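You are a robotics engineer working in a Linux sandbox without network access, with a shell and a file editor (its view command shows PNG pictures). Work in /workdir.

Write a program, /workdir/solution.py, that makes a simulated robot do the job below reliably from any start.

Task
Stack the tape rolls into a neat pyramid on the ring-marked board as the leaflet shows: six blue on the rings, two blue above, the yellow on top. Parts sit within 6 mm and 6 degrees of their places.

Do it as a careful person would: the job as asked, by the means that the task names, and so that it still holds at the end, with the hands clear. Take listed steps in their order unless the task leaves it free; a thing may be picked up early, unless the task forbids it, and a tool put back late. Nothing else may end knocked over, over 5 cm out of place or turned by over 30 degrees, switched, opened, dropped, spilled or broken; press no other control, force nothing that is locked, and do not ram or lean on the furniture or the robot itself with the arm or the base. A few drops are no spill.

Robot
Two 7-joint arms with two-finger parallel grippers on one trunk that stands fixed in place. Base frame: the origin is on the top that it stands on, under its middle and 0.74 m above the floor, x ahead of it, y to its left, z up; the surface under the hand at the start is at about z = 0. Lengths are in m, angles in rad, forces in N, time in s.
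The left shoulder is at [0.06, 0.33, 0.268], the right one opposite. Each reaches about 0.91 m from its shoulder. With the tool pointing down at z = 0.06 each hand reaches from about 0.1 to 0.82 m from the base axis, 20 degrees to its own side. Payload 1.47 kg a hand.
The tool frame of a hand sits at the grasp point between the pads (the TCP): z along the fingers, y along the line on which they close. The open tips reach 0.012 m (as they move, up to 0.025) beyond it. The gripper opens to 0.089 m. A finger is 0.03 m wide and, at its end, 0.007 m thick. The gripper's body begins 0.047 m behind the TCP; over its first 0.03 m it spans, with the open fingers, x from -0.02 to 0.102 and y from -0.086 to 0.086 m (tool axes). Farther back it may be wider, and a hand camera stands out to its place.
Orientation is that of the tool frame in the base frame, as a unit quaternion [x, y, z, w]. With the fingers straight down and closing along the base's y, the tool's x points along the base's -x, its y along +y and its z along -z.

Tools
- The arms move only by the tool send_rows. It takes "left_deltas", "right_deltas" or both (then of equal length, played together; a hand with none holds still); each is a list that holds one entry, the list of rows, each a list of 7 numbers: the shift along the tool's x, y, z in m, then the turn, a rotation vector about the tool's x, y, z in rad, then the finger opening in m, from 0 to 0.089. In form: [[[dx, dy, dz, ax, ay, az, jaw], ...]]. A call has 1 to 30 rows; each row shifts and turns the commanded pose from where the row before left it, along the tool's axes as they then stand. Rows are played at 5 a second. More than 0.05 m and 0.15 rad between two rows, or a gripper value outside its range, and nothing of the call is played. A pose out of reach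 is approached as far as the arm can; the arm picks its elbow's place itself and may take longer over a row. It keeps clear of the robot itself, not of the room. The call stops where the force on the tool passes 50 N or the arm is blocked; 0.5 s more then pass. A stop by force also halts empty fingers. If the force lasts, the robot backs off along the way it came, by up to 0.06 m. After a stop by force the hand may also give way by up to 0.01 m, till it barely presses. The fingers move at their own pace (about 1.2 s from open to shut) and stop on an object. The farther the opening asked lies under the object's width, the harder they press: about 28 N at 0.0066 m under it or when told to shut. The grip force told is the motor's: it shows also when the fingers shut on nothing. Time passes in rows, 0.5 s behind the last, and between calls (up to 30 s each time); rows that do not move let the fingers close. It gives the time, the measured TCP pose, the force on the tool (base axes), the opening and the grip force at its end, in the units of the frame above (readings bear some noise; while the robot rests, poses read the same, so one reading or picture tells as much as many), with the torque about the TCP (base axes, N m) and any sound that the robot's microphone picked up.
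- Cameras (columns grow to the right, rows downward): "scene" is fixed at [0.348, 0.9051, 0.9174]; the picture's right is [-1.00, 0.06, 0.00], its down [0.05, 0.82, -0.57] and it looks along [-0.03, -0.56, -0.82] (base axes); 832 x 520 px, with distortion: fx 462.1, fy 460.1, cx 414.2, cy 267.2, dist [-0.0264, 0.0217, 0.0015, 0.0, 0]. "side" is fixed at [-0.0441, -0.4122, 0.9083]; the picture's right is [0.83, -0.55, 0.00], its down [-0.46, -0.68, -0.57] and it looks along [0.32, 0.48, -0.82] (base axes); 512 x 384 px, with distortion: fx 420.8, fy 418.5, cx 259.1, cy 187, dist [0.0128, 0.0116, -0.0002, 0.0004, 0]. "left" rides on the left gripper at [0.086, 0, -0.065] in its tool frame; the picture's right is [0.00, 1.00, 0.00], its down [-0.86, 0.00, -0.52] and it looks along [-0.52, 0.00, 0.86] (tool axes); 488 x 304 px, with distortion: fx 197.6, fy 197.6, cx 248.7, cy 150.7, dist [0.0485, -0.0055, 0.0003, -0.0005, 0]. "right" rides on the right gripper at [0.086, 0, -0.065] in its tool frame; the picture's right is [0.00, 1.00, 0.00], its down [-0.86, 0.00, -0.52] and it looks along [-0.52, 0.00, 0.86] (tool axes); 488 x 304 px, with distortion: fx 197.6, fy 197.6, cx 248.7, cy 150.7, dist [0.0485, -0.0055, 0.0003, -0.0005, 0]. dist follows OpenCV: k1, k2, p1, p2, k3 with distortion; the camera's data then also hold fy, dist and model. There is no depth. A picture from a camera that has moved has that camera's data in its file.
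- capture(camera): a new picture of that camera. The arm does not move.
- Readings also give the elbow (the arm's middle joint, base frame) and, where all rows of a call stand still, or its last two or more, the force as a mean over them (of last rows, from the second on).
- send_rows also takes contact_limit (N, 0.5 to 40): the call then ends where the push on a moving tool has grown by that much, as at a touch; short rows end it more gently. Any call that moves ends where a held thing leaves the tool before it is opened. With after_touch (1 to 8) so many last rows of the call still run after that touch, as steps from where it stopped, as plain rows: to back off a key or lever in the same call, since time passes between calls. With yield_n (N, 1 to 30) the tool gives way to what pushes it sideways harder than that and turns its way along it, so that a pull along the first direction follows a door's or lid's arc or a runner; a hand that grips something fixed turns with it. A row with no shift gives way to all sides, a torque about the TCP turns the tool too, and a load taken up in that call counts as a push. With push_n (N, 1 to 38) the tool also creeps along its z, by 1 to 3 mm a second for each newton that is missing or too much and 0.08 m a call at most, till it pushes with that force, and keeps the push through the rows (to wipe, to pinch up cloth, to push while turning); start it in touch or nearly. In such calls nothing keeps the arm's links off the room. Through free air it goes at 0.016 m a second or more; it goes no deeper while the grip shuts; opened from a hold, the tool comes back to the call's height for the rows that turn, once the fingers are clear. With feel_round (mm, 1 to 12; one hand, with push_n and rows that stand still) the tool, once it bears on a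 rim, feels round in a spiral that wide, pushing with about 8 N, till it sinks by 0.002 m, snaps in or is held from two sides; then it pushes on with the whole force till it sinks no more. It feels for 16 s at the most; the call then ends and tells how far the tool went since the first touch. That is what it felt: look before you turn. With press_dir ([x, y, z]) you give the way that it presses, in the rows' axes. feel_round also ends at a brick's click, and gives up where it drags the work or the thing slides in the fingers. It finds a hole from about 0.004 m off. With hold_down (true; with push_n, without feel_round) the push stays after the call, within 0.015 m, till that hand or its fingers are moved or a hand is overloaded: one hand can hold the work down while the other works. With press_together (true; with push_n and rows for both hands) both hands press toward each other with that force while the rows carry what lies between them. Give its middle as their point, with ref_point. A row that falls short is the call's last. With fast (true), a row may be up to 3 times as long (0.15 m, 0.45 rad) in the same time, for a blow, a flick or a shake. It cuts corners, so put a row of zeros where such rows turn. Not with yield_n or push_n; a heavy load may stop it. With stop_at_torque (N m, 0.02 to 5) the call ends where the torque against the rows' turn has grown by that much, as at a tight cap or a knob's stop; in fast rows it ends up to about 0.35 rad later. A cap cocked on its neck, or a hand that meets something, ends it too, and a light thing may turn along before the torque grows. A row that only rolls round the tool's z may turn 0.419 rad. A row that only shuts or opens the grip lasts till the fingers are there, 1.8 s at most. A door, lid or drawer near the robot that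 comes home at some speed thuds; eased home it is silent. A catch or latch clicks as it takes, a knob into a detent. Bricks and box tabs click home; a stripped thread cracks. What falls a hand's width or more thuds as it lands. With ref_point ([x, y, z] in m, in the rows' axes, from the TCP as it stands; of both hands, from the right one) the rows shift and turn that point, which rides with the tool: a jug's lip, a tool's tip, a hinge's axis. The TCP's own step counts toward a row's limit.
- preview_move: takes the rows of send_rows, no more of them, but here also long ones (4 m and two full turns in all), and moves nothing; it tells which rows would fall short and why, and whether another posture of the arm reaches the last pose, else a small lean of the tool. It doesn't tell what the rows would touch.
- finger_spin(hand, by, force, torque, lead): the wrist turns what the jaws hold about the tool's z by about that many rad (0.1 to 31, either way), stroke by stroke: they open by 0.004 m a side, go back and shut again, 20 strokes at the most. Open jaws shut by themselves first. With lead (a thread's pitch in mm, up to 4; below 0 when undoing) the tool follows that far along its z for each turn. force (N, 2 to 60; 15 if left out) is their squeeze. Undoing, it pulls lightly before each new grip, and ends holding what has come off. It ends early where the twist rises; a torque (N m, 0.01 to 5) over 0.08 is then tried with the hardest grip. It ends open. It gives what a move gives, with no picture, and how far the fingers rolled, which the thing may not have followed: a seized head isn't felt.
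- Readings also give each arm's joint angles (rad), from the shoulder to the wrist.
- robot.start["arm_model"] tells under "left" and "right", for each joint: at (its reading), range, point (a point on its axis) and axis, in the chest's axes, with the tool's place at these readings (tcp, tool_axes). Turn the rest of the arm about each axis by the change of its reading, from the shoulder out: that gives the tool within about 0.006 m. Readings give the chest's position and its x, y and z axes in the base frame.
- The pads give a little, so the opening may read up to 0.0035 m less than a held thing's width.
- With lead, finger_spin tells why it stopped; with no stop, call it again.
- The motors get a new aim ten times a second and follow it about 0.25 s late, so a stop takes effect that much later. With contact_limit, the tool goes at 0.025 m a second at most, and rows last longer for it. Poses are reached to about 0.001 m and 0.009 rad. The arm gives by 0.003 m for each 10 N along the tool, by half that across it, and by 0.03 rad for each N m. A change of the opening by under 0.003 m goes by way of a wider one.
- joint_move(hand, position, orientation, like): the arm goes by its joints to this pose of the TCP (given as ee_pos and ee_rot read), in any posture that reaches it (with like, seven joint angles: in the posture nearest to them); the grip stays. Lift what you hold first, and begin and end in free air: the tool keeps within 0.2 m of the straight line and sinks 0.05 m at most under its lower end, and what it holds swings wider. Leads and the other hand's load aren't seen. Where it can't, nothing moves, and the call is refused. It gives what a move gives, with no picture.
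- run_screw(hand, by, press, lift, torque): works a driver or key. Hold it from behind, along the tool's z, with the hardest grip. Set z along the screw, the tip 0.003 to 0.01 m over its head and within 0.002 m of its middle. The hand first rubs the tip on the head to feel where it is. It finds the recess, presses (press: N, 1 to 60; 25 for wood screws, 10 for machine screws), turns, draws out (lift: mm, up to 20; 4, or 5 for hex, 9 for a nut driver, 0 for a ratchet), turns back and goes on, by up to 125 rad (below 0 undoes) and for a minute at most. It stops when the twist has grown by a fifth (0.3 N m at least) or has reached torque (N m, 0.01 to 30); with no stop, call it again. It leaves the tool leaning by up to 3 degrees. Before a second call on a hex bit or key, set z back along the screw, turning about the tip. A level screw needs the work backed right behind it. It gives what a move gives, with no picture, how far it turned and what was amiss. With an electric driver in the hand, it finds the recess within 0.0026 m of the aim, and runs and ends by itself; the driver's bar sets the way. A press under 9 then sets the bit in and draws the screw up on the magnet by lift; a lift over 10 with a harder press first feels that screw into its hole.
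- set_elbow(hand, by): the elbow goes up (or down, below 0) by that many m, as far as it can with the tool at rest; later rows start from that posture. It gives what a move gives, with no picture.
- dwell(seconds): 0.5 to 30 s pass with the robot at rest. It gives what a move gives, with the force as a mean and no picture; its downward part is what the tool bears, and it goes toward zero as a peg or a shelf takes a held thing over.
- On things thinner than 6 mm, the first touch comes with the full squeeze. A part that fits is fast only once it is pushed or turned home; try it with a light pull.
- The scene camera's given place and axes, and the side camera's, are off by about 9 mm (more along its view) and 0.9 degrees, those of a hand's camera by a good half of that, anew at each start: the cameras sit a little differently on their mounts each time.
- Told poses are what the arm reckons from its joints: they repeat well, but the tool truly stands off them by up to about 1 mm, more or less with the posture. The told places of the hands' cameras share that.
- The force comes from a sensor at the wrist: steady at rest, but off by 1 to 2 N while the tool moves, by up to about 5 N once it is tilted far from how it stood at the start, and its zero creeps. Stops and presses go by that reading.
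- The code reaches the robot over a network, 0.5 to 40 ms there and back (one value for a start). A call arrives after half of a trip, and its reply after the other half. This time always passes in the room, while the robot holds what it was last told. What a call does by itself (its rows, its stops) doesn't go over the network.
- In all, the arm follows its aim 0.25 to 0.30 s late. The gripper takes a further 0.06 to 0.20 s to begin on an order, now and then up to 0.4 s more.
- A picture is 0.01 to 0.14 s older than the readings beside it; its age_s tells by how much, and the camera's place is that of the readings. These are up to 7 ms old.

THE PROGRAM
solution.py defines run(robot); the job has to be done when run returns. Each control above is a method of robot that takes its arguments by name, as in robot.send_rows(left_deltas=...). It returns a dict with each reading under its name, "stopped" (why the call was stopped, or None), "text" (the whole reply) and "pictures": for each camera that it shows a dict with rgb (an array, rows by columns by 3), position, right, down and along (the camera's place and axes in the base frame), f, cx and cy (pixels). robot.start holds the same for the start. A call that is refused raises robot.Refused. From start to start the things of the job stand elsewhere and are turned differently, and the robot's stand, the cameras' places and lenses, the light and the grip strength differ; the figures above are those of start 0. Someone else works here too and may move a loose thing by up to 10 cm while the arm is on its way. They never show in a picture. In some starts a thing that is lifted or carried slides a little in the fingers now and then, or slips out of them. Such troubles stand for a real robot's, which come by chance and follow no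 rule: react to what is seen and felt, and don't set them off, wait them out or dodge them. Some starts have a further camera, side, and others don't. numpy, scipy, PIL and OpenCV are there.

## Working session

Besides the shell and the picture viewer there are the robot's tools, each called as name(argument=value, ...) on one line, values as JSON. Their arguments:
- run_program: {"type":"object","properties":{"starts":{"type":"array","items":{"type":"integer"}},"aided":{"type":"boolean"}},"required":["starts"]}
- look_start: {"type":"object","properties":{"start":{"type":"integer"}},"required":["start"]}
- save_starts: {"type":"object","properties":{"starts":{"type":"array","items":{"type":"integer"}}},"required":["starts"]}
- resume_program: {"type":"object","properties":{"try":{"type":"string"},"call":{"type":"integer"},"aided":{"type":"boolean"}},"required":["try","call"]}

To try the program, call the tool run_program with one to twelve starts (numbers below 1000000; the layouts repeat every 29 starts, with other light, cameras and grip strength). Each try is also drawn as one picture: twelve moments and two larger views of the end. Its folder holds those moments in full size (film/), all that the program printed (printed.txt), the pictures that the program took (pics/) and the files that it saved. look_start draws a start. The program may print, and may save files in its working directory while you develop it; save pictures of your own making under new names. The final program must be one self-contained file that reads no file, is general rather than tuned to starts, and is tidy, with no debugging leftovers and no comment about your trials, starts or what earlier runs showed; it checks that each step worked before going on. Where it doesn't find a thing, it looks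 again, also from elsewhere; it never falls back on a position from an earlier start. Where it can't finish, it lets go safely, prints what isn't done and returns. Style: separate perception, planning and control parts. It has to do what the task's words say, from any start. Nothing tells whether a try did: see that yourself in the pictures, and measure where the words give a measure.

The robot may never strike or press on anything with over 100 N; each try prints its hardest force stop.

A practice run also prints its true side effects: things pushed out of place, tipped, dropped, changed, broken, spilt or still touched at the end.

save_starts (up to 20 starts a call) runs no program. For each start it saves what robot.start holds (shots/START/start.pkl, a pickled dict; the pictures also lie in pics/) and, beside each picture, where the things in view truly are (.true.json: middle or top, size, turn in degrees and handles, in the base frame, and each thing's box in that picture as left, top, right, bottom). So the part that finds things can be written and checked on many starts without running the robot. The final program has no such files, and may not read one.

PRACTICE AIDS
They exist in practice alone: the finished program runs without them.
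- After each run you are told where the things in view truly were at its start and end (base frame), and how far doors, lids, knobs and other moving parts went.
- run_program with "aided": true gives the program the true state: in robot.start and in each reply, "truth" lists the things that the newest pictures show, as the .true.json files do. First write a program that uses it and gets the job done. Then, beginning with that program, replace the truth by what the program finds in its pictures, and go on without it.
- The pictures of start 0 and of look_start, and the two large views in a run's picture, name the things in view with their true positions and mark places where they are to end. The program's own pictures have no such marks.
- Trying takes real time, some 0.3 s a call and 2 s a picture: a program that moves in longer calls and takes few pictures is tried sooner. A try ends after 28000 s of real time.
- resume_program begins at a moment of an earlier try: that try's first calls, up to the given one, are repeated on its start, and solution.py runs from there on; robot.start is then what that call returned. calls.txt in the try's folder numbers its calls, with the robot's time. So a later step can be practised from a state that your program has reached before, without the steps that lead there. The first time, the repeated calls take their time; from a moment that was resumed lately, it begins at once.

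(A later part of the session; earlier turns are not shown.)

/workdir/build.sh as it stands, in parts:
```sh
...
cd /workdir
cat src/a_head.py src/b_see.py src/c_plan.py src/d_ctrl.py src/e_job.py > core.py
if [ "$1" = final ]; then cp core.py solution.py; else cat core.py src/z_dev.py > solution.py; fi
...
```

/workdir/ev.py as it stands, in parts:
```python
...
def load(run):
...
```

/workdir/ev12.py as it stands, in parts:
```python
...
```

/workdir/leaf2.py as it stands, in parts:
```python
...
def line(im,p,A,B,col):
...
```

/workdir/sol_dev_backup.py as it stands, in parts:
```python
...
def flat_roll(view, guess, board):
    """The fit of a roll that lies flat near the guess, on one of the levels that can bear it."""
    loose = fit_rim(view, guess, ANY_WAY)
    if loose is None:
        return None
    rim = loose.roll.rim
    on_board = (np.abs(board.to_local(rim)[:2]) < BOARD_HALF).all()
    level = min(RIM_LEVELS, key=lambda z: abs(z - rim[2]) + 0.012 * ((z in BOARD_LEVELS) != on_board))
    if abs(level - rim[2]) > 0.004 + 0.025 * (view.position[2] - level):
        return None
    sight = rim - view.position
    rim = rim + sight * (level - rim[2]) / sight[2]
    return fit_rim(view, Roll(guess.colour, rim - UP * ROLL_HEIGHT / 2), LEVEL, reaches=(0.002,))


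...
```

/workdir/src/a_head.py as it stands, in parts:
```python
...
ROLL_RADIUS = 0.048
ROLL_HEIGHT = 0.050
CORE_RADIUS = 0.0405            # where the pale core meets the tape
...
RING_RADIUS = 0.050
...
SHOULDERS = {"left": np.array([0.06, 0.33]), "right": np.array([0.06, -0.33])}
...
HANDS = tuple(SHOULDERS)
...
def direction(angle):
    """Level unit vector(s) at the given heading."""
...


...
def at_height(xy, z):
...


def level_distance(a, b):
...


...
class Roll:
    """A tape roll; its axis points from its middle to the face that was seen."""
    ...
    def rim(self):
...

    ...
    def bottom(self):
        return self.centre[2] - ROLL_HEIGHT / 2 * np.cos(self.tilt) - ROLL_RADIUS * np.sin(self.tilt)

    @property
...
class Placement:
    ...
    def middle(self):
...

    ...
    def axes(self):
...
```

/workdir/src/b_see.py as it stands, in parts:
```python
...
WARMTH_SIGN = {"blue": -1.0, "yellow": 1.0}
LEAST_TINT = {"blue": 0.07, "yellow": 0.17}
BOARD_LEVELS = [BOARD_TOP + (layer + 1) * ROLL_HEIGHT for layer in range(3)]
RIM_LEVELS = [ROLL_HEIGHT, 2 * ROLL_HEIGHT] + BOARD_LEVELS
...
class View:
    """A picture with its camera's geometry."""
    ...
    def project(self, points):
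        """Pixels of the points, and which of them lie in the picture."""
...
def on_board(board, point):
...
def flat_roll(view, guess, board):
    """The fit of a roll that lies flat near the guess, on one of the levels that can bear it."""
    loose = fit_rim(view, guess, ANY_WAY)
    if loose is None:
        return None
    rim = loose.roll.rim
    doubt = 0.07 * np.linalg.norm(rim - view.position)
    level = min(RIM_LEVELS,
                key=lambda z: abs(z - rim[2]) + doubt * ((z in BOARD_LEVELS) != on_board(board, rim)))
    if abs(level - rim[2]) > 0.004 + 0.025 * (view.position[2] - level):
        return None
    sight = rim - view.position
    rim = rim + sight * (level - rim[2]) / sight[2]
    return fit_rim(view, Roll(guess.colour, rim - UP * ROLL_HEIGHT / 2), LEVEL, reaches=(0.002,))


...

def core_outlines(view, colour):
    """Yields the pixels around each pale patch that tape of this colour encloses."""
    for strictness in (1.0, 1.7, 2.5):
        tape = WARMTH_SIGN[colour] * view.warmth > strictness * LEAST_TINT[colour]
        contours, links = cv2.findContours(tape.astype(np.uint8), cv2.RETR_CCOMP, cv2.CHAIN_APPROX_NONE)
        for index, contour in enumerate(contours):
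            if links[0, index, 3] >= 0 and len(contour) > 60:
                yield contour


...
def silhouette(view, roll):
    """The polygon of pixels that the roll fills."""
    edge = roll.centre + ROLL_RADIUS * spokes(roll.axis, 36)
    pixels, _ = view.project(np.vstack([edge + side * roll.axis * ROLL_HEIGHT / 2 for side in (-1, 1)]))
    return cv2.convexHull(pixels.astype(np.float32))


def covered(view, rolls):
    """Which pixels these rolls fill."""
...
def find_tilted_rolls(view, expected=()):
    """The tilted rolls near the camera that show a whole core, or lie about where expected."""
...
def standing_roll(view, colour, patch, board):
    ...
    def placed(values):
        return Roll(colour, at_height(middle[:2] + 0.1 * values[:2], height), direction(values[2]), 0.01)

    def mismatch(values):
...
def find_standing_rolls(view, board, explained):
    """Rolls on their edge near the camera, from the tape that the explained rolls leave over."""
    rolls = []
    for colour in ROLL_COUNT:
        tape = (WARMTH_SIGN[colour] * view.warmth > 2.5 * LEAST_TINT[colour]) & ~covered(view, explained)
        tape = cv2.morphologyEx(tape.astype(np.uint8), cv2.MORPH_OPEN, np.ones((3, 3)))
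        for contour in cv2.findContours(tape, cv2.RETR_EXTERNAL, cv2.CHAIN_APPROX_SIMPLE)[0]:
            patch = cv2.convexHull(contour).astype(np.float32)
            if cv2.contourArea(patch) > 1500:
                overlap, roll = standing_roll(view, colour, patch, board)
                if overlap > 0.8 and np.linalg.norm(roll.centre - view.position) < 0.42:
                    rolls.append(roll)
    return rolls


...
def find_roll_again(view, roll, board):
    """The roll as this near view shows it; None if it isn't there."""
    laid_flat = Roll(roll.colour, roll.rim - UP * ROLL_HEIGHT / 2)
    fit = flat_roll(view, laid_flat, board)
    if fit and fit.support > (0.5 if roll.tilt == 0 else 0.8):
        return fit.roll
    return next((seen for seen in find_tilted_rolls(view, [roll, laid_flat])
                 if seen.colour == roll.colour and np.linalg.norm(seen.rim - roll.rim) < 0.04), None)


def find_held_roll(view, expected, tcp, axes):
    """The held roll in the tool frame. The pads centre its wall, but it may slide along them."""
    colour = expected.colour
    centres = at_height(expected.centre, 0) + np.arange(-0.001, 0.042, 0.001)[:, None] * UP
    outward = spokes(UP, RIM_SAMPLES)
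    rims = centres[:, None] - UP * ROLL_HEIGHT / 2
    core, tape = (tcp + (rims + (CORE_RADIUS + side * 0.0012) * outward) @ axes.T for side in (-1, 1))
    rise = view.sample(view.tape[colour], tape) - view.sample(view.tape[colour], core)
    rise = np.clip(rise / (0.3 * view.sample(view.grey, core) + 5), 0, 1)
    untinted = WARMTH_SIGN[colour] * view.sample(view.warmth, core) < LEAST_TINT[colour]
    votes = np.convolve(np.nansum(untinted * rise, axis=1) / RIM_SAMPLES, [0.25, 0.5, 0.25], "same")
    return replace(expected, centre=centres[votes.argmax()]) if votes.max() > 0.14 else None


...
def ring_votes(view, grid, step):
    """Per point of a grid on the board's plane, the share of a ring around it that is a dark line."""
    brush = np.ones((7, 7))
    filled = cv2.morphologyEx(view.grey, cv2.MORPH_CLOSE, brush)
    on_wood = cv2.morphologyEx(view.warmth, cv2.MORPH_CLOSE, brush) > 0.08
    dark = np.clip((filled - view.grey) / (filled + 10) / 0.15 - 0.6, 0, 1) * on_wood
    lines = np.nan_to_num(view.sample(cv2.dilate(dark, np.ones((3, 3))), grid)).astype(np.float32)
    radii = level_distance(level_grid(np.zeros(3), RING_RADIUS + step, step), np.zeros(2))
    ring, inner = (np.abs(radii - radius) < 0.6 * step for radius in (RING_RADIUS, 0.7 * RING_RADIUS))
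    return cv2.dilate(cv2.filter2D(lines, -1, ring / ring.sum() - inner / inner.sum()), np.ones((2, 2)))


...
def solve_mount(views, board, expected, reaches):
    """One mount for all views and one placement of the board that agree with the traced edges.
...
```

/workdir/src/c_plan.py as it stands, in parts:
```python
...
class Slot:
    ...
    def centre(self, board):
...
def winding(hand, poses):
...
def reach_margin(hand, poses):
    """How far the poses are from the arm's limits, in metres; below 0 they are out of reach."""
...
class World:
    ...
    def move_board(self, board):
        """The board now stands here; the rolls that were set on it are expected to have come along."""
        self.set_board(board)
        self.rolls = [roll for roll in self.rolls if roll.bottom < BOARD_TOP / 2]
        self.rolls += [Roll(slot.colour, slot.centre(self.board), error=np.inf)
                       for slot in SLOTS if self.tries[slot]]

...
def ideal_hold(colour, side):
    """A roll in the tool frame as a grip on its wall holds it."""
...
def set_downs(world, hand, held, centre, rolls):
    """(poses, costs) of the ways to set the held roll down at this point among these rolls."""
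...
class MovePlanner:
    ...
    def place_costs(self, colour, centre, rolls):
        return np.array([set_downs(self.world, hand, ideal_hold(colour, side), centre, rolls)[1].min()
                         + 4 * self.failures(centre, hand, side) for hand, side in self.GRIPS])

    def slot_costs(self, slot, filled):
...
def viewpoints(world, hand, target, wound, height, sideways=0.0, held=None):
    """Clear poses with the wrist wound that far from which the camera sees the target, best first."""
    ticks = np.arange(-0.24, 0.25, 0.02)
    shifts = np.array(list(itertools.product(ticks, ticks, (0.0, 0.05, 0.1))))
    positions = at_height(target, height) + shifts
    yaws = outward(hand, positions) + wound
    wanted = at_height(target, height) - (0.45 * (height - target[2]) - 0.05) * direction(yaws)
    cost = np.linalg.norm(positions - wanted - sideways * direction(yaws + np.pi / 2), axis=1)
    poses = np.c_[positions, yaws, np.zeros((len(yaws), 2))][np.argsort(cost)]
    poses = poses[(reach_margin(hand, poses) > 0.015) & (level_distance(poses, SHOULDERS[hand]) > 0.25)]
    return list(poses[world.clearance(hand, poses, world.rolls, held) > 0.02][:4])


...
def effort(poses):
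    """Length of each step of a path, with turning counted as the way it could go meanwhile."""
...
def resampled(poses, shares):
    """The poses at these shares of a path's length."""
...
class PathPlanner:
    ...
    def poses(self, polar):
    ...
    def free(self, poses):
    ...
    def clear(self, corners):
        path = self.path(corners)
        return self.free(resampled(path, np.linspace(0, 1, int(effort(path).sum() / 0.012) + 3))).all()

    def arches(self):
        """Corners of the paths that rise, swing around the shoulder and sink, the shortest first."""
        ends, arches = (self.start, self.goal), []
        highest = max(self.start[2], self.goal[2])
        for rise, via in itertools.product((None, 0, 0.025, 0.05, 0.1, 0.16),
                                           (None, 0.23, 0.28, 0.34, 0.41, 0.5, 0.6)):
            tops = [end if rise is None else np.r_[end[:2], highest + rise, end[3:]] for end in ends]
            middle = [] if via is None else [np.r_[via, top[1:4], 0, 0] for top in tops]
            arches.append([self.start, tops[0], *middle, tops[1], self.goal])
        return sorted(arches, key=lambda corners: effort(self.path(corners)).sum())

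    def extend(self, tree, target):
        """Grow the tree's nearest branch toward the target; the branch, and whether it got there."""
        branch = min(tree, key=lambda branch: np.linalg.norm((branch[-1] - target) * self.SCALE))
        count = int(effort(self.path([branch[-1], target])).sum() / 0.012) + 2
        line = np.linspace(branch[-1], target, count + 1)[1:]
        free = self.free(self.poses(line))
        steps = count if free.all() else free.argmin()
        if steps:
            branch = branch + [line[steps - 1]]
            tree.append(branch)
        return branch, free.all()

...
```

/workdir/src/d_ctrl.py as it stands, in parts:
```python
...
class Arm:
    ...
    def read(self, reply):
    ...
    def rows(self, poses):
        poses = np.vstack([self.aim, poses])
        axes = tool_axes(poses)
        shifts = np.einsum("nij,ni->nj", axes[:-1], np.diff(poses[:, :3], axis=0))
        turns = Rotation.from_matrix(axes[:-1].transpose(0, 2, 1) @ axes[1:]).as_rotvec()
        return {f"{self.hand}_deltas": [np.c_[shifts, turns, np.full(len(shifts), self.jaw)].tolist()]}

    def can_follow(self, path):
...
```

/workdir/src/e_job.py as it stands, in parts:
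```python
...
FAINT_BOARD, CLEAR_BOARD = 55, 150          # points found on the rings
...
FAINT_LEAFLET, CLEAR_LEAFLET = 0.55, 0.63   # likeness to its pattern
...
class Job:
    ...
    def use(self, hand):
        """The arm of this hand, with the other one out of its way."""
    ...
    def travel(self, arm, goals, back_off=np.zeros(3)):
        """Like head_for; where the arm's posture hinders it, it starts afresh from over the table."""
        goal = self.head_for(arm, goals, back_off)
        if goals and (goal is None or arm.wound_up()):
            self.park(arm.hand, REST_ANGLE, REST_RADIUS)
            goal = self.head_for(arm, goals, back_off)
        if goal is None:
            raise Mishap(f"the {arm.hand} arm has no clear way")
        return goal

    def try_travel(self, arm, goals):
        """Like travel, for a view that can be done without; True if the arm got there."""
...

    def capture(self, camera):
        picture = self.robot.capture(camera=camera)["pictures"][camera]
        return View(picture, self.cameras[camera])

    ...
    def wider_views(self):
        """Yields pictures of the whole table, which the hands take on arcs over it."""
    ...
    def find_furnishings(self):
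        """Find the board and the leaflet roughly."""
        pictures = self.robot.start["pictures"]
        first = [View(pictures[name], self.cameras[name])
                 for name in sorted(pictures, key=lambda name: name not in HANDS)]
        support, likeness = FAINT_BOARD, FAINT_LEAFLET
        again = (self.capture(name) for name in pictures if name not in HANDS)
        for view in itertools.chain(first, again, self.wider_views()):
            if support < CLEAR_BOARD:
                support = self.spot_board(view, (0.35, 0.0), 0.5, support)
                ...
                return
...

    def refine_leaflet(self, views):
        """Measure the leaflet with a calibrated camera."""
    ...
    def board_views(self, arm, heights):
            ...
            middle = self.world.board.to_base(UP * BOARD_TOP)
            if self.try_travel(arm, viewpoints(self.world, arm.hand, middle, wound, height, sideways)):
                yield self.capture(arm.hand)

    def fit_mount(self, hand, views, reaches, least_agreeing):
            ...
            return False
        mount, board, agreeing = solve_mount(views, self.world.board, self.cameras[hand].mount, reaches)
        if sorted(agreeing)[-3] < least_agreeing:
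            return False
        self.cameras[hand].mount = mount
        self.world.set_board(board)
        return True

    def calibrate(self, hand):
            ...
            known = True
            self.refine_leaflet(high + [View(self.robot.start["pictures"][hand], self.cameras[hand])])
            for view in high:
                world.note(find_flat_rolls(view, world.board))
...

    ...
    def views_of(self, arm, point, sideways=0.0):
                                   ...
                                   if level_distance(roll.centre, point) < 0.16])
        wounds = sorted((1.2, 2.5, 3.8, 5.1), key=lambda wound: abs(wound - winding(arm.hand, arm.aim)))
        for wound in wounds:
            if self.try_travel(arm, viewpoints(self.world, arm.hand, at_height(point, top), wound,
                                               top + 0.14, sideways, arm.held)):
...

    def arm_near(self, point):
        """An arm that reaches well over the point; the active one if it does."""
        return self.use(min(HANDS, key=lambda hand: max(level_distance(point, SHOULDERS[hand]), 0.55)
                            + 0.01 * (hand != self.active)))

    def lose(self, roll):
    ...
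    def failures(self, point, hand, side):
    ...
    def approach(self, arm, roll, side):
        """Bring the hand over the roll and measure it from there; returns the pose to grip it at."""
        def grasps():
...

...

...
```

```bash
cd /workdir && cat > wrapfix.py <<'E'
def fix(f,pairs):
    s=open(f).read()
    for a,b in pairs:
        assert s.count(a)==1,(f,a,s.count(a))
        s=s.replace(a,b)
    open(f,'w').write(s)
fix('src/a_head.py',[("""        return self.centre[2] - ROLL_HEIGHT / 2 * np.cos(self.tilt) - ROLL_RADIUS * np.sin(self.tilt)
""","""        depth = ROLL_HEIGHT / 2 * np.cos(self.tilt) + ROLL_RADIUS * np.sin(self.tilt)
        return self.centre[2] - depth
""")])
fix('src/b_see.py',[
("""    level = min(RIM_LEVELS,
                key=lambda z: abs(z - rim[2]) + doubt * ((z in BOARD_LEVELS) != on_board(board, rim)))
""","""    level = min(RIM_LEVELS, key=lambda z: abs(z - rim[2])
                + doubt * ((z in BOARD_LEVELS) != on_board(board, rim)))
"""),
("""        tape = WARMTH_SIGN[colour] * view.warmth > strictness * LEAST_TINT[colour]
        contours, links = cv2.findContours(tape.astype(np.uint8), cv2.RETR_CCOMP, cv2.CHAIN_APPROX_NONE)
""","""        tape = tape_mask(view, colour, strictness)
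        contours, links = cv2.findContours(tape, cv2.RETR_CCOMP, cv2.CHAIN_APPROX_NONE)
"""),
("def core_outlines(",'''def tape_mask(view, colour, strictness):
    return (WARMTH_SIGN[colour] * view.warmth > strictness * LEAST_TINT[colour]).astype(np.uint8)


def core_outlines('''),
("""    pixels, _ = view.project(np.vstack([edge + side * roll.axis * ROLL_HEIGHT / 2 for side in (-1, 1)]))
""","""    half = roll.axis * ROLL_HEIGHT / 2
    pixels, _ = view.project(np.vstack([edge - half, edge + half]))
"""),
("""        return Roll(colour, at_height(middle[:2] + 0.1 * values[:2], height), direction(values[2]), 0.01)
""","""        centre = at_height(middle[:2] + 0.1 * values[:2], height)
        return Roll(colour, centre, direction(values[2]), error=0.01)
"""),
("""        tape = (WARMTH_SIGN[colour] * view.warmth > 2.5 * LEAST_TINT[colour]) & ~covered(view, explained)
        tape = cv2.morphologyEx(tape.astype(np.uint8), cv2.MORPH_OPEN, np.ones((3, 3)))
""","""        tape = tape_mask(view, colour, 2.5) * ~covered(view, explained)
        tape = cv2.morphologyEx(tape, cv2.MORPH_OPEN, np.ones((3, 3)))
"""),
("""    return next((seen for seen in find_tilted_rolls(view, [roll, laid_flat])
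                 if seen.colour == roll.colour and np.linalg.norm(seen.rim - roll.rim) < 0.04), None)
""","""    for seen in find_tilted_rolls(view, [roll, laid_flat]):
        if seen.colour == roll.colour and np.linalg.norm(seen.rim - roll.rim) < 0.04:
            return seen
    return None
"""),
("""    core, tape = (tcp + (rims + (CORE_RADIUS + side * 0.0012) * outward) @ axes.T for side in (-1, 1))
""","""    core, tape = (tcp + (rims + (CORE_RADIUS + side * 0.0012) * outward) @ axes.T
                  for side in (-1, 1))
"""),
('"""Per point of a grid on the board\'s plane, the share of a ring around it that is a dark line."""','"""Per point of a grid on the board\'s plane, the share of a ring around it that is dark."""'),
("""    ring, inner = (np.abs(radii - radius) < 0.6 * step for radius in (RING_RADIUS, 0.7 * RING_RADIUS))
    return cv2.dilate(cv2.filter2D(lines, -1, ring / ring.sum() - inner / inner.sum()), np.ones((2, 2)))
""","""    ring, inner = (np.abs(radii - share * RING_RADIUS) < 0.6 * step for share in (1.0, 0.7))
    votes = cv2.filter2D(lines, -1, ring / ring.sum() - inner / inner.sum())
    return cv2.dilate(votes, np.ones((2, 2)))
""")])
fix('src/c_plan.py',[
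('"""The board now stands here; the rolls that were set on it are expected to have come along."""','"""The board now stands here; the rolls set on it are expected to have come along."""'),
("""        return np.array([set_downs(self.world, hand, ideal_hold(colour, side), centre, rolls)[1].min()
                         + 4 * self.failures(centre, hand, side) for hand, side in self.GRIPS])
""",'''        """For each of GRIPS, the cost of the best way to set a roll down among these rolls."""
        costs = []
        for hand, side in self.GRIPS:
            _, options = set_downs(self.world, hand, ideal_hold(colour, side), centre, rolls)
            costs.append(options.min() + 4 * self.failures(centre, hand, side))
        return np.array(costs)
'''),
('"""Clear poses with the wrist wound that far from which the camera sees the target, best first."""','"""Clear poses, with the wrist wound that far, from which the camera sees the target."""'),
("""    poses = poses[(reach_margin(hand, poses) > 0.015) & (level_distance(poses, SHOULDERS[hand]) > 0.25)]
""","""    poses = poses[(reach_margin(hand, poses) > 0.015)
                  & (level_distance(poses, SHOULDERS[hand]) > 0.25)]
"""),
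("""        return self.free(resampled(path, np.linspace(0, 1, int(effort(path).sum() / 0.012) + 3))).all()
""","""        count = int(effort(path).sum() / 0.012) + 3
        return self.free(resampled(path, np.linspace(0, 1, count))).all()
"""),
('"""Corners of the paths that rise, swing around the shoulder and sink, the shortest first."""','"""Corners of the paths that rise, swing around the shoulder and sink, shortest first."""'),
("""            tops = [end if rise is None else np.r_[end[:2], highest + rise, end[3:]] for end in ends]
""","""            tops = [end if rise is None else np.r_[end[:2], highest + rise, end[3:]]
                    for end in ends]
"""),
('"""Grow the tree\'s nearest branch toward the target; the branch, and whether it got there."""','"""Grow the nearest branch toward the target; the branch, and whether it got there."""')])
fix('src/d_ctrl.py',[
("""        return {f"{self.hand}_deltas": [np.c_[shifts, turns, np.full(len(shifts), self.jaw)].tolist()]}
""","""        rows = np.c_[shifts, turns, np.full(len(shifts), self.jaw)]
        return {f"{self.hand}_deltas": [rows.tolist()]}
""")])
fix('src/e_job.py',[
('"""Like head_for; where the arm\'s posture hinders it, it starts afresh from over the table."""','"""Like head_for; where its posture hinders the arm, it starts anew from over the table."""'),
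("""            if self.try_travel(arm, viewpoints(self.world, arm.hand, middle, wound, height, sideways)):
""","""            poses = viewpoints(self.world, arm.hand, middle, wound, height, sideways)
            if self.try_travel(arm, poses):
"""),
("""        mount, board, agreeing = solve_mount(views, self.world.board, self.cameras[hand].mount, reaches)
        if sorted(agreeing)[-3] < least_agreeing:
            return False
        self.cameras[hand].mount = mount
""","""        camera = self.cameras[hand]
        mount, board, agreeing = solve_mount(views, self.world.board, camera.mount, reaches)
        if sorted(agreeing)[-3] < least_agreeing:
            return False
        camera.mount = mount
"""),
("""            self.refine_leaflet(high + [View(self.robot.start["pictures"][hand], self.cameras[hand])])
""","""            self.refine_leaflet(high + [self.first_view(hand)])
"""),
("""    def capture(self, camera):""","""    def first_view(self, camera):
        return View(self.robot.start["pictures"][camera], self.cameras[camera])

    def capture(self, camera):"""),
("""        pictures = self.robot.start["pictures"]
        first = [View(pictures[name], self.cameras[name])
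                 for name in sorted(pictures, key=lambda name: name not in HANDS)]
        support, likeness = FAINT_BOARD, FAINT_LEAFLET
        again = (self.capture(name) for name in pictures if name not in HANDS)
        for view in itertools.chain(first, again, self.wider_views()):
""","""        fixed = [camera for camera in self.cameras if camera not in HANDS]
        support, likeness = FAINT_BOARD, FAINT_LEAFLET
        for view in itertools.chain(map(self.first_view, [*HANDS, *fixed]),
                                    map(self.capture, fixed), self.wider_views()):
"""),
("""        wounds = sorted((1.2, 2.5, 3.8, 5.1), key=lambda wound: abs(wound - winding(arm.hand, arm.aim)))
        for wound in wounds:
""","""        now = winding(arm.hand, arm.aim)
        for wound in sorted((1.2, 2.5, 3.8, 5.1), key=lambda wound: abs(wound - now)):
"""),
("""        return self.use(min(HANDS, key=lambda hand: max(level_distance(point, SHOULDERS[hand]), 0.55)
                            + 0.01 * (hand != self.active)))
""","""        def stretch(hand):
            return max(level_distance(point, SHOULDERS[hand]), 0.55) + 0.01 * (hand != self.active)

        return self.use(min(HANDS, key=stretch))
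"""),
('"""Bring the hand over the roll and measure it from there; returns the pose to grip it at."""','"""Bring the hand over the roll and measure it from there; returns where to grip it."""')])
E
python3 wrapfix.py && ./build.sh final && awk 'length>100' solution.py | wc -l; python3 ev13.py runs/018_start4 | head -4; python3 ev12.py runs/017_start4 | cut -c1-150; python3 -c "
import pickle; print(list(pickle.load(open('shots/0/start.pkl','rb'))['pictures']))"; sed -n '/def step/,$p' solution.py
```

```text
0
018_start4 31 true 0.82 err 3 axis 102 dist 0.23
018_start4 32 true 0.7 err 18 axis 125 dist 0.3
018_start4 33 true 0.92 err 5 axis 88 dist 0.33
018_start4 34 true 0.79 err 4 axis 96 dist 0.25
017_start4 16 45:0.28:15/1 46:0.39:15/3 47:0.19:16/1 48:0.25:16/1 49:0.19:16/1 50:0.25:16/1 51:0.19:16/0 52:0.25:15/0 53:0.19:16/0 54:0.25:16/0 55:0.1
['scene', 'right', 'left', 'side']
def step_response(view, image):
    """Response to a rise of this image along the normal, relative to the brightness there."""
    def response(sampler):
        def either_side(image):
            return [sampler(image, lambda r, side=side: side * np.maximum(1.0, 0.0007 * r))
                    for side in (-1, 1)]
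        before, after = either_side(image)
        return (after - before) / (2 * np.mean(either_side(view.grey), axis=(0, 2))[:, None] + 30)
    return response


def rim_response(view, colour):
    """Response to the step from the untinted core to the tape."""
    def response(sampler):
        tint = WARMTH_SIGN[colour] * sampler(view.warmth, lambda r: -np.maximum(2.0, 0.0012 * r))
        untinted = np.clip((LEAST_TINT[colour] + 0.1 - tint) / 0.06, 0.2, 1)
        return untinted * step_response(view, view.tape[colour])(sampler)
    return response


def line_response(view):
    """Response to a thin dark line on wood."""
    def response(sampler):
        def across(image):
            return [sampler(image, lambda r, side=side: side * np.maximum(1.6, 0.0015 * r))
                    for side in (-1, 0, 1)]
        before, line, after = across(view.grey)
        warm_before, _, warm_after = across(view.warmth)
        sides = (before + after) / 2
        on_wood = (np.minimum(warm_before, warm_after) > 0.08) & (abs(before - after) < 0.3 * sides)
        return (sides - line) / (sides + 10) * on_wood
    return response


# ---- rolls ---------------------------------------------------------------------------

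RIM_SAMPLES = 90
ANY_WAY = np.eye(3)
LEVEL = np.eye(3)[:2]


@dataclass
class RimFit:
    roll: Roll
    support: float              # share of the rim at which an edge lies on the fitted circle


def fit_rim(view, guess, shifts, tilts=(), reaches=(0.005, 0.003, 0.002)):
    """Fit the circle between core and tape; it may shift and tilt in the given directions."""
    rim, axis = guess.rim, guess.axis
    tilts = np.reshape(tilts, (-1, 3))
    for reach in reaches:
        outward = spokes(axis, RIM_SAMPLES)
        edges, _ = trace(view, rim + CORE_RADIUS * outward, outward, reach,
                         rim_response(view, guess.colour), 0.05)
        if len(edges.index) < 0.2 * RIM_SAMPLES:
            return None

        def moved(change):
            shift, tilt = np.split(change, [len(shifts)])
            return rim + shift @ shifts, unit(axis + tilt @ tilts / ROLL_RADIUS)

        def misfit(change):
            centre, normal = moved(change)
            hits = edges.on_plane(view.position, view.axes, centre, normal)
            return (np.linalg.norm(hits - centre, axis=1) - CORE_RADIUS) * edges.resolution

        solved = least_squares(misfit, np.zeros(len(shifts) + len(tilts)), loss="cauchy",
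                               f_scale=0.7, x_scale=1e-3, max_nfev=20)
        rim, axis = moved(solved.x)
    close = np.abs(solved.fun) < np.maximum(0.8, 0.0005 * edges.resolution)
    tape = view.sample(view.warmth, rim + (CORE_RADIUS + 0.004) * outward[None, edges.index])[0]
    tinted = WARMTH_SIGN[guess.colour] * tape[close] > LEAST_TINT[guess.colour]
    if tinted.sum() <= close.sum() / 3 or (view.position - rim) @ axis < 0.01:
        return None
    error = 0.7 / np.median(edges.resolution)
    roll = Roll(guess.colour, rim - axis * ROLL_HEIGHT / 2, axis, error)
    return RimFit(roll, close.sum() / RIM_SAMPLES)


def flat_guesses(view, colour, origin, half):
    """Flat rolls at the places of a level square where tape surrounds a paler core."""
    step = 0.002
    grid = level_grid(origin, half, step)
    image = WARMTH_SIGN[colour] * view.sample(view.warmth, grid)
    outward = spokes(UP, 24)[:, :2] / step
    votes = contrast_votes(image, outward * 0.0445, outward * 0.036, 0.12)
    return [Roll(colour, grid[index] - UP * ROLL_HEIGHT / 2) for index in peaks(votes, 0.55, 21)]


def on_board(board, point):
    return (np.abs(board.to_local(point)[:2]) < BOARD_HALF).all()


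def flat_roll(view, guess, board):
    """The fit of a roll that lies flat near the guess, on one of the levels that can bear it."""
    loose = fit_rim(view, guess, ANY_WAY)
    if loose is None:
        return None
    rim = loose.roll.rim
    doubt = 0.07 * np.linalg.norm(rim - view.position)
    level = min(RIM_LEVELS, key=lambda z: abs(z - rim[2])
                + doubt * ((z in BOARD_LEVELS) != on_board(board, rim)))
    if abs(level - rim[2]) > 0.004 + 0.025 * (view.position[2] - level):
        return None
    sight = rim - view.position
    rim = rim + sight * (level - rim[2]) / sight[2]
    return fit_rim(view, Roll(guess.colour, rim - UP * ROLL_HEIGHT / 2), LEVEL, reaches=(0.002,))


def distinct(fits):
    """The best supported of the fits that would fill the same room."""
    kept = []
    for fit in sorted(fits, key=lambda fit: -fit.support):
        if all(np.linalg.norm(fit.roll.centre - other.roll.centre) > 0.042 for other in kept):
            kept.append(fit)
    return kept


def find_flat_rolls(view, board):
    """The rolls in sight that lie flat on the table, on the board or on other rolls."""
    ahead = 0.6 * unit(at_height(view.axes[:, 2], 0))
    fits = []
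    for level in RIM_LEVELS:
        drop = view.position[2] - level
        origin, half = at_height(view.position + drop * ahead, level), min(0.55, 2 * drop)
        if level in BOARD_LEVELS:
            origin, half = board.to_base(UP * level), 0.27
        if drop < 0.04:
            continue
        for colour in ROLL_COUNT:
            for guess in flat_guesses(view, colour, origin, half):
                fit = flat_roll(view, guess, board)
                if fit and fit.support > 0.6:
                    fits.append(fit)
    return [fit.roll for fit in distinct(fits)]


def tape_mask(view, colour, strictness):
    return (WARMTH_SIGN[colour] * view.warmth > strictness * LEAST_TINT[colour]).astype(np.uint8)


def core_outlines(view, colour):
    """Yields the pixels around each pale patch that tape of this colour encloses."""
    for strictness in (1.0, 1.7, 2.5):
        tape = tape_mask(view, colour, strictness)
        contours, links = cv2.findContours(tape, cv2.RETR_CCOMP, cv2.CHAIN_APPROX_NONE)
        for index, contour in enumerate(contours):
            if links[0, index, 3] >= 0 and len(contour) > 60:
                yield contour


def rolls_behind(view, colour, rays):
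    """The two rolls, leaning opposite ways, whose cores' rims would lie on these rays."""
    x, y, z = rays.T
    terms = np.c_[x * x, y * y, z * z, 2 * x * y, 2 * x * z, 2 * y * z]
    cone = np.linalg.svd(terms, full_matrices=False)[2][-1][[[0, 3, 4], [3, 1, 5], [4, 5, 2]]]
    (low, middle, high), vectors = np.linalg.eigh(-np.sign(np.linalg.det(cone)) * cone)
    if not low < 0 < middle:
        return []
    sight, _, sideways = (view.axes @ vectors).T
    sight = sight * np.sign(vectors[2, 0]) * np.sqrt((middle - low) / (high - low))
    sideways = sideways * np.sqrt((high - middle) / (high - low))
    rolls = []
    for lean in (sideways, -sideways):
        rim = view.position + CORE_RADIUS * (high * sight + low * lean) / np.sqrt(-low * high)
        rolls.append(Roll(colour, rim + (sight + lean) * ROLL_HEIGHT / 2, -(sight + lean)))
    return rolls


def silhouette(view, roll):
    """The polygon of pixels that the roll fills."""
    edge = roll.centre + ROLL_RADIUS * spokes(roll.axis, 36)
    half = roll.axis * ROLL_HEIGHT / 2
    pixels, _ = view.project(np.vstack([edge - half, edge + half]))
    return cv2.convexHull(pixels.astype(np.float32))


def covered(view, rolls):
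    """Which pixels these rolls fill."""
    mask = np.zeros(view.grey.shape, np.uint8)
    for roll in rolls:
        cv2.fillConvexPoly(mask, np.rint(silhouette(view, roll)).astype(np.int32), 1)
    return mask > 0


def tape_cover(view, roll):
    """Pixels of the tape's colour within the roll's silhouette, less the other pixels there."""
    tint = WARMTH_SIGN[roll.colour] * view.warmth[covered(view, [roll])]
    return np.clip(tint / (1.5 * LEAST_TINT[roll.colour]) - 1, -1, 1).sum()


def tilted_roll(view, guess):
    """The fit of a roll near the guess that leans on something or stands on its edge."""
    if np.linalg.norm(guess.rim - view.position) > 0.42:
        return None
    fit = fit_rim(view, guess, ANY_WAY, plane_axes(guess.axis), (0.008, 0.005, 0.003, 0.002))
    if fit is None or fit.support < 0.7:
        return None
    rays = view.rays(fit.roll.rim + CORE_RADIUS * spokes(fit.roll.axis, 36))
    roll = max(rolls_behind(view, guess.colour, rays), default=fit.roll,
               key=lambda roll: tape_cover(view, roll))
    if roll.tilt < np.radians(6) or not -0.015 < roll.bottom < BOARD_LEVELS[1] + 0.01:
        return None
    return RimFit(replace(roll, error=4 * fit.roll.error), fit.support)


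def find_tilted_rolls(view, expected=()):
    """The tilted rolls near the camera that show a whole core, or lie about where expected."""
    guesses = [guess for colour in ROLL_COUNT for outline in core_outlines(view, colour)
               for guess in rolls_behind(view, colour, view.pixel_rays(outline))[:1]]
    fits = (tilted_roll(view, guess) for guess in [*expected, *guesses])
    return [fit.roll for fit in distinct(filter(None, fits))]


def standing_roll(view, colour, patch, board):
    """(overlap, roll) for the roll on its edge whose silhouette best matches this convex patch."""
    sight = view.axes @ view.pixel_rays(patch.mean(axis=0))[0]
    middle = view.position + sight * (ROLL_RADIUS - view.position[2]) / sight[2]
    height = ROLL_RADIUS + BOARD_TOP * on_board(board, middle)

    def placed(values):
        centre = at_height(middle[:2] + 0.1 * values[:2], height)
        return Roll(colour, centre, direction(values[2]), error=0.01)

    def mismatch(values):
        outline = silhouette(view, placed(values))
        shared = cv2.intersectConvexConvex(outline, patch)[0]
        return -shared / (cv2.contourArea(outline) + cv2.contourArea(patch) - shared)

    simplex = 0.2 * np.vstack([np.zeros(3), np.eye(3)])
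    best = min((minimize(mismatch, np.zeros(3), method="Nelder-Mead", tol=0.01,
                         options={"initial_simplex": simplex + [0, 0, yaw]})
                for yaw in np.arange(4) * np.pi / 4), key=lambda solved: solved.fun)
    return -best.fun, placed(best.x)


def find_standing_rolls(view, board, explained):
    """Rolls on their edge near the camera, from the tape that the explained rolls leave over."""
    rolls = []
    for colour in ROLL_COUNT:
        tape = tape_mask(view, colour, 2.5) * ~covered(view, explained)
        tape = cv2.morphologyEx(tape, cv2.MORPH_OPEN, np.ones((3, 3)))
        for contour in cv2.findContours(tape, cv2.RETR_EXTERNAL, cv2.CHAIN_APPROX_SIMPLE)[0]:
            patch = cv2.convexHull(contour).astype(np.float32)
            if cv2.contourArea(patch) > 1500:
                overlap, roll = standing_roll(view, colour, patch, board)
                if overlap > 0.8 and np.linalg.norm(roll.centre - view.position) < 0.42:
                    rolls.append(roll)
    return rolls


def find_any_rolls(view, board, known):
    """The flat, leaning and standing rolls in sight; the known ones help to tell the last kind."""
    rolls = find_flat_rolls(view, board)
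    rolls += [roll for roll in find_tilted_rolls(view)
              if all(np.linalg.norm(roll.rim - other.rim) > 0.04 for other in rolls)]
    ahead = [roll for roll in known if view.rays(roll.centre)[2] > 0.5]
    return rolls + find_standing_rolls(view, board, rolls + ahead)


def find_roll_again(view, roll, board):
    """The roll as this near view shows it; None if it isn't there."""
    laid_flat = Roll(roll.colour, roll.rim - UP * ROLL_HEIGHT / 2)
    fit = flat_roll(view, laid_flat, board)
    if fit and fit.support > (0.5 if roll.tilt == 0 else 0.8):
        return fit.roll
    for seen in find_tilted_rolls(view, [roll, laid_flat]):
        if seen.colour == roll.colour and np.linalg.norm(seen.rim - roll.rim) < 0.04:
            return seen
    return None


def find_held_roll(view, expected, tcp, axes):
    """The held roll in the tool frame. The pads centre its wall, but it may slide along them."""
    colour = expected.colour
    centres = at_height(expected.centre, 0) + np.arange(-0.001, 0.042, 0.001)[:, None] * UP
    outward = spokes(UP, RIM_SAMPLES)
    rims = centres[:, None] - UP * ROLL_HEIGHT / 2
    core, tape = (tcp + (rims + (CORE_RADIUS + side * 0.0012) * outward) @ axes.T
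                  for side in (-1, 1))
    rise = view.sample(view.tape[colour], tape) - view.sample(view.tape[colour], core)
    rise = np.clip(rise / (0.3 * view.sample(view.grey, core) + 5), 0, 1)
    untinted = WARMTH_SIGN[colour] * view.sample(view.warmth, core) < LEAST_TINT[colour]
    votes = np.convolve(np.nansum(untinted * rise, axis=1) / RIM_SAMPLES, [0.25, 0.5, 0.25], "same")
    return replace(expected, centre=centres[votes.argmax()]) if votes.max() > 0.14 else None


# ---- board ---------------------------------------------------------------------------

def ring_samples():
    """Points and outward normals of the rings in the board's frame, away from where they meet."""
    angles = np.radians([quarter + part for quarter in (0, 90, 180, 270)
                         for part in range(21, 70, 6)])
    centres = np.repeat(at_height(RINGS, BOARD_TOP), len(angles), axis=0)
    normals = np.tile(direction(angles), (len(RINGS), 1))
    return centres + RING_RADIUS * normals, normals


def outline_samples(spacing):
    """Points and outward normals of the board's upper edge in the board's frame."""
    points, normals = [], []
    for axis, side in itertools.product((0, 1), (-1, 1)):
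        half = BOARD_HALF[1 - axis] - 0.012
        for along in np.linspace(-half, half, round(2 * half / spacing)):
            normals.append(side * np.eye(3)[axis])
            points.append(normals[-1] * BOARD_HALF[axis] + along * np.eye(3)[1 - axis])
    return at_height(points, BOARD_TOP), np.array(normals)


class BoardEdges:
    """The ring lines and the outline of the board, as found in one view near a guess.

    An edge counts as found to within a pixel, but to no better than the slack.
    """

    def __init__(self, view, board, reach, slack=0.0008):
        self.view = view
        kinds = [(ring_samples(), line_response(view), 0.12, 1.0),
                 (outline_samples(0.01), step_response(view, view.coolness), 0.06, 0.5)]
        rays, weights, points, normals = [], [], [], []
        for (local, outward), response, least, weight in kinds:
            edges, _ = trace(view, board.to_base(local), outward @ board.axes, reach,
< truncated lines 331-1261 >
...he board was not found")

    def refine_leaflet(self, views):
        """Measure the leaflet with a calibrated camera."""
        likeness = CLEAR_LEAFLET
        for view in views if self.world.leaflet is not None else []:
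            likeness = self.spot_leaflet(view, self.world.leaflet.middle, 0.12, likeness)

    def board_views(self, arm, heights):
        """Yields pictures of the bare board from all round, at these heights in turn."""
        plan = list(zip(CALIBRATION_VIEWS, itertools.cycle(heights)))
        if winding(arm.hand, arm.aim) > np.pi:
            plan.reverse()
        for (wound, sideways), height in plan:
            middle = self.world.board.to_base(UP * BOARD_TOP)
            poses = viewpoints(self.world, arm.hand, middle, wound, height, sideways)
            if self.try_travel(arm, poses):
                yield self.capture(arm.hand)

    def fit_mount(self, hand, views, reaches, least_agreeing):
        """Take over the camera's mount and the board's place if three views agree on them."""
        if len(views) < 3:
            return False
        camera = self.cameras[hand]
        mount, board, agreeing = solve_mount(views, self.world.board, camera.mount, reaches)
        if sorted(agreeing)[-3] < least_agreeing:
            return False
        camera.mount = mount
        self.world.set_board(board)
        return True

    def calibrate(self, hand):
        """Find how the hand's camera sits on its mount: from above, then at working height."""
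        arm, world = self.use(hand), self.world
        known = False
        for _ in range(3):
            high, support = [], FAINT_BOARD
            for view in self.board_views(arm, (0.24, 0.19)):
                support = self.spot_board(view, world.board.middle, 0.15, support)
                high.append(view)
            if not self.fit_mount(hand, high, (0.02, 0.01, 0.005, 0.003), 70):
                continue
            known = True
            self.refine_leaflet(high + [self.first_view(hand)])
            for view in high:
                world.note(find_flat_rolls(view, world.board))
            if self.fit_mount(hand, list(self.board_views(arm, (0.1, 0.075))), (0.005, 0.003), 25):
                return
        if not known:
            raise GiveUp(f"the {hand} camera could not be calibrated on the rings")

    def take_stock(self):
        self.find_furnishings()
        for hand in HANDS:
            self.calibrate(hand)
            side = np.sign(SHOULDERS[hand][1])
            first = side * outward(hand, self.world.board.middle) + 0.3
            angles = np.arange(PARK_ANGLE, first, -0.5)[::-1]
            for arm in self.sweep(hand, angles, np.pi - side * np.pi / 2):
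                self.look(arm)
                if self.world.complete():
                    break
        self.search()

    def views_of(self, arm, point, sideways=0.0):
        """Yields pictures of a point of the table from over the rolls, each from another side."""
        top = max([ROLL_HEIGHT] + [roll.top for roll in self.world.rolls
                                   if level_distance(roll.centre, point) < 0.16])
        now = winding(arm.hand, arm.aim)
        for wound in sorted((1.2, 2.5, 3.8, 5.1), key=lambda wound: abs(wound - now)):
            if self.try_travel(arm, viewpoints(self.world, arm.hand, at_height(point, top), wound,
                                               top + 0.14, sideways, arm.held)):
                yield self.look(arm)

    def arm_near(self, point):
        """An arm that reaches well over the point; the active one if it does."""
        def stretch(hand):
            return max(level_distance(point, SHOULDERS[hand]), 0.55) + 0.01 * (hand != self.active)

        return self.use(min(HANDS, key=stretch))

    def lose(self, roll):
        self.world.forget(roll)
        self.lost_at = roll.centre

    def search(self):
        """Look for missing rolls: from all sides where one was lost, then over the whole table."""
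        point, self.lost_at = self.lost_at, None
        if self.world.complete():
            return
        views = self.wider_views()
        if point is not None:
            arm = self.arm_near(point)
            views = itertools.chain(itertools.islice(self.views_of(arm, point), 1),
                                    self.views_of(arm, point, 0.14), views)
        for view in views:
            self.world.note(find_any_rolls(view, self.world.board, self.world.rolls))
            if self.world.complete():
                return

    def board_unmoved(self, view):
        fit = fit_board([view], self.world.board)
        if fit is None or fit.support < 25:
            return False
        rings = at_height(RINGS, 0)
        shift = level_distance(fit.board.to_base(rings), self.world.board.to_base(rings)).max()
        return shift < 0.003 + min(3 * fit.spread, 0.003)

    def confirm_board(self, arm):
        """Look at the board from above, and measure it anew if it has been moved."""
        world, views = self.world, []
        for view in self.views_of(arm, world.board.middle):
            if self.board_unmoved(view):
                return
            views.append(view)
        guesses = filter(None, (find_board(view, world.board.middle, 0.15) for view in views))
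        fits = filter(None, (fit_board(views, guess.board) for guess in guesses))
        fit = max(fits, key=lambda fit: fit.support, default=None)
        if fit is None or fit.support < MOVED_BOARD:
            raise Mishap("the board is not where it was")
        print("The board has been moved.")
        world.move_board(fit.board)
        self.checked = False

    def check_stack(self):
        """Measure the rolls on the board from above; one that shows in no view is forgotten."""
        arm = self.arm_near(self.world.board.middle)
        unseen = [roll for roll in self.world.rolls if self.world.slot_of(roll)]
        board_seen = False
        for view in self.views_of(arm, self.world.board.middle):
            board_seen = board_seen or self.board_unmoved(view)
            for roll in list(unseen):
                fit = fit_rim(view, roll, LEVEL)
                if fit and fit.support > 0.4:
                    self.world.note([fit.roll])
                    unseen.remove(roll)
            if board_seen and all(self.world.borne_by(roll) for roll in unseen):
                self.checked = True
                return
        for roll in [roll for roll in unseen if not self.world.borne_by(roll)]:
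            self.lose(roll)
        if not board_seen:
            self.confirm_board(arm)

    # ---- handling --------------------------------------------------------------------

    def failures(self, point, hand, side):
        return sum(np.linalg.norm(point - where) < 0.03 and grip == (hand, side)
                   for where, grip in self.failed)

    def measure(self, arm, roll):
        """Measure a roll under the hand anew."""
        seen = find_roll_again(self.look(arm), roll, self.world.board)
        if seen is None:
            self.lose(roll)
            raise Mishap(f"the {roll.colour} roll isn't where it should be")
        roll.take_over(seen)

    def approach(self, arm, roll, side):
        """Bring the hand over the roll and measure it from there; returns where to grip it."""
        def grasps():
            poses, costs, sides = wall_grasps(self.world, arm.hand, roll)
            return ranked(arm.hand, poses, np.where(sides == side, costs, np.inf), arm.aim)

        for _ in range(3):
            planned = self.travel(arm, grasps(), HOVER * roll.axis)
            self.measure(arm, roll)
            grasp = min(grasps(), key=lambda pose: gap(pose, planned), default=None)
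            if grasp is not None and gap(grasp, planned) < 0.035:
                return grasp
        raise Mishap(f"the {roll.colour} roll needs another grip")

    def pick(self, move):
        arm, roll = self.use(move.hand), move.roll
        grasp = self.approach(arm, roll, move.side)
        arm.jaw = OPEN_JAW + 0.01 * roll.tilt
        arm.move(shifted(grasp, 0.7 * HOVER * roll.axis))
        touched = arm.feel_toward(grasp)
        if not touched:
            arm.set_jaw(0.0)
        if touched or not WALL_OPENING[0] < arm.opening < WALL_OPENING[1]:
            arm.set_jaw(OPEN_JAW)
            arm.move(shifted(grasp, HOVER * roll.axis))
            raise Mishap(f"the fingers missed the {roll.colour} roll's wall")
        self.world.forget(roll)
        arm.held = ideal_hold(roll.colour, move.side)
        arm.move(shifted(grasp, HOVER * UP))

    def measure_held(self, arm, view):
        roll = find_held_roll(view, arm.held, arm.pose[:3], tool_axes(arm.pose))
        if roll is None:
            print("The held roll's rim doesn't show; going by the grip and by touch.")
        else:
            arm.held = roll

    def place(self, move):
        arm, world = self.arms[move.hand], self.world
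        for _ in range(3):
            centre = move.slot.centre(world.board) if move.slot else move.spot
            poses, costs = set_downs(world, arm.hand, arm.held, centre, world.rolls)
            pose = self.travel(arm, ranked(arm.hand, poses, costs, arm.aim), PLACE_HOVER * UP)
            view = self.look(arm)
            self.measure_held(arm, view)
            if move.slot is None or self.board_unmoved(view):
                break
            before = world.board
            self.confirm_board(arm)
            if world.board is before:
                pose = self.travel(arm, [pose], PLACE_HOVER * UP)
                break
        else:
            raise Mishap("the board keeps moving")
        if move.slot and world.in_the_way(move.slot):
            raise Mishap("another roll is in the way")
        self.set_down(arm, centre, pose[3], 0.002 if move.slot else 0.008)
        if move.slot:
            world.tries[move.slot] += 1

    def set_down(self, arm, centre, yaw, tolerance):
        """Lower the roll till it stands at the point, let go, and measure where it stays."""
        for _ in range(5):
            pose = setting_poses(arm.hand, arm.held, centre, [yaw])[0]
            arm.move(np.r_[pose[:2], max(arm.aim[2], pose[2] + 0.004), pose[3:]])
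            arm.feel_toward(shifted(pose, -0.008 * UP))
            self.measure_held(arm, self.capture(arm.hand))
            roll = arm.to_base(arm.held)
            standing = abs(roll.centre[2] - centre[2]) < 0.003 + tolerance
            if standing and level_distance(roll.centre, centre) < tolerance:
                break
            arm.move(shifted(arm.aim, 0.008 * UP))
        else:
            arm.feel_toward(shifted(arm.aim, -0.016 * UP))
            if not standing:
                arm.move(shifted(pose, PLACE_HOVER * UP))
                self.world.bad_spots.append(centre)
                self.checked = False
                raise Mishap("the roll doesn't come down to its place")
        self.let_go(arm, Roll(roll.colour, at_height(roll.centre, centre[2]), error=np.inf))

    def let_go(self, arm, roll):
        arm.held = None
        arm.set_jaw(RELEASE_JAW)
        self.world.add(roll, unmoved=self.world.rolls)
        arm.move(shifted(arm.aim, HOVER * UP))
        arm.jaw = OPEN_JAW
        self.measure(arm, roll)

    def put_away(self, arm):
        """Set the held roll down on a bare spot of the table."""
        spot = free_spot(self.world, arm.hand, arm.to_base(arm.held), [arm.hand])
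        if spot is None:
            raise GiveUp("there is no room to set the roll down")
        self.place(Move(arm.held, arm.hand, 0, spot=spot))

    def after_drop(self, arm):
        self.lost_at = arm.to_base(arm.held).centre
        self.checked = False
        arm.held = None
        arm.jaw = OPEN_JAW
        arm.move(shifted(arm.aim, max(0.03, 0.16 - arm.aim[2]) * UP))
        self.robot.dwell(seconds=2.0)

    def carry_out(self, move):
        goal = move.slot.centre(self.world.board) if move.slot else move.spot
        where = move.roll.centre
        try:
            self.pick(move)
            where = goal
            self.place(move)
        except Dropped:
            raise
        except Mishap:
            self.failed.append((where, (move.hand, move.side)))
            raise
        if move.slot:
            offset = level_distance(self.world.nearest(move.roll.colour, goal, np.inf).centre, goal)
            print(f"Set down: {move.slot}, {1000 * offset:.1f} mm off.")

    # ---- the whole -------------------------------------------------------------------

    def step(self):
        """Do the next thing that is due; True once the pyramid stands and has been checked."""
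        world = self.world
        for arm in self.arms.values():
            if arm.held is not None and arm.opening < WALL_OPENING[0]:
                self.after_drop(arm)
            elif arm.held is not None:
                self.put_away(arm)
        if self.lost_at is not None:
            self.search()
        slots = world.open_slots()
        if not self.checked and len(slots) < len(SLOTS):
            self.check_stack()
            return False
        if not slots:
            return True
        move = MovePlanner(world, self.active, self.failures).next_move()
        if move is None:
            self.search()
            move = MovePlanner(world, self.active, self.failures).next_move()
        if move is None:
            raise GiveUp(f"no {slots[0].colour} roll was found within reach")
        self.checked = True
        self.carry_out(move)
        if move.slot and all(slot.layer != move.slot.layer for slot in world.open_slots()):
            self.checked = False
        return False

    def build(self):
        self.take_stock()
        for _ in range(MOST_MOVES):
            try:
                if self.step():
                    return
            except Mishap as mishap:
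                print(f"Trying again: {mishap}.")
        raise GiveUp("too many tries")

    def withdraw(self):
        """Let go of anything still held, and take both hands away from the work."""
        for hand in sorted(HANDS, key=lambda hand: hand != self.active):
            arm = self.arms[hand]
            try:
                if arm.held is not None:
                    arm.feel_toward(np.r_[arm.aim[:2], 0.025, arm.aim[3:]])
                    arm.held = None
                    arm.set_jaw(RELEASE_JAW)
                    arm.move(shifted(arm.aim, HOVER * UP))
                self.park(hand)
            except (Mishap, self.robot.Refused) as trouble:
                print(f"The {hand} arm stays where it is: {trouble}.")


def run(robot):
    job = Job(robot)
    try:
        job.build()
        print("The pyramid stands.")
    except (GiveUp, Mishap, robot.Refused, ValueError, cv2.error) as trouble:
        print(f"Stopping: {trouble}.")
        for slot in job.world.open_slots():
            print(f"Not done: {slot}.")
    job.withdraw()
```

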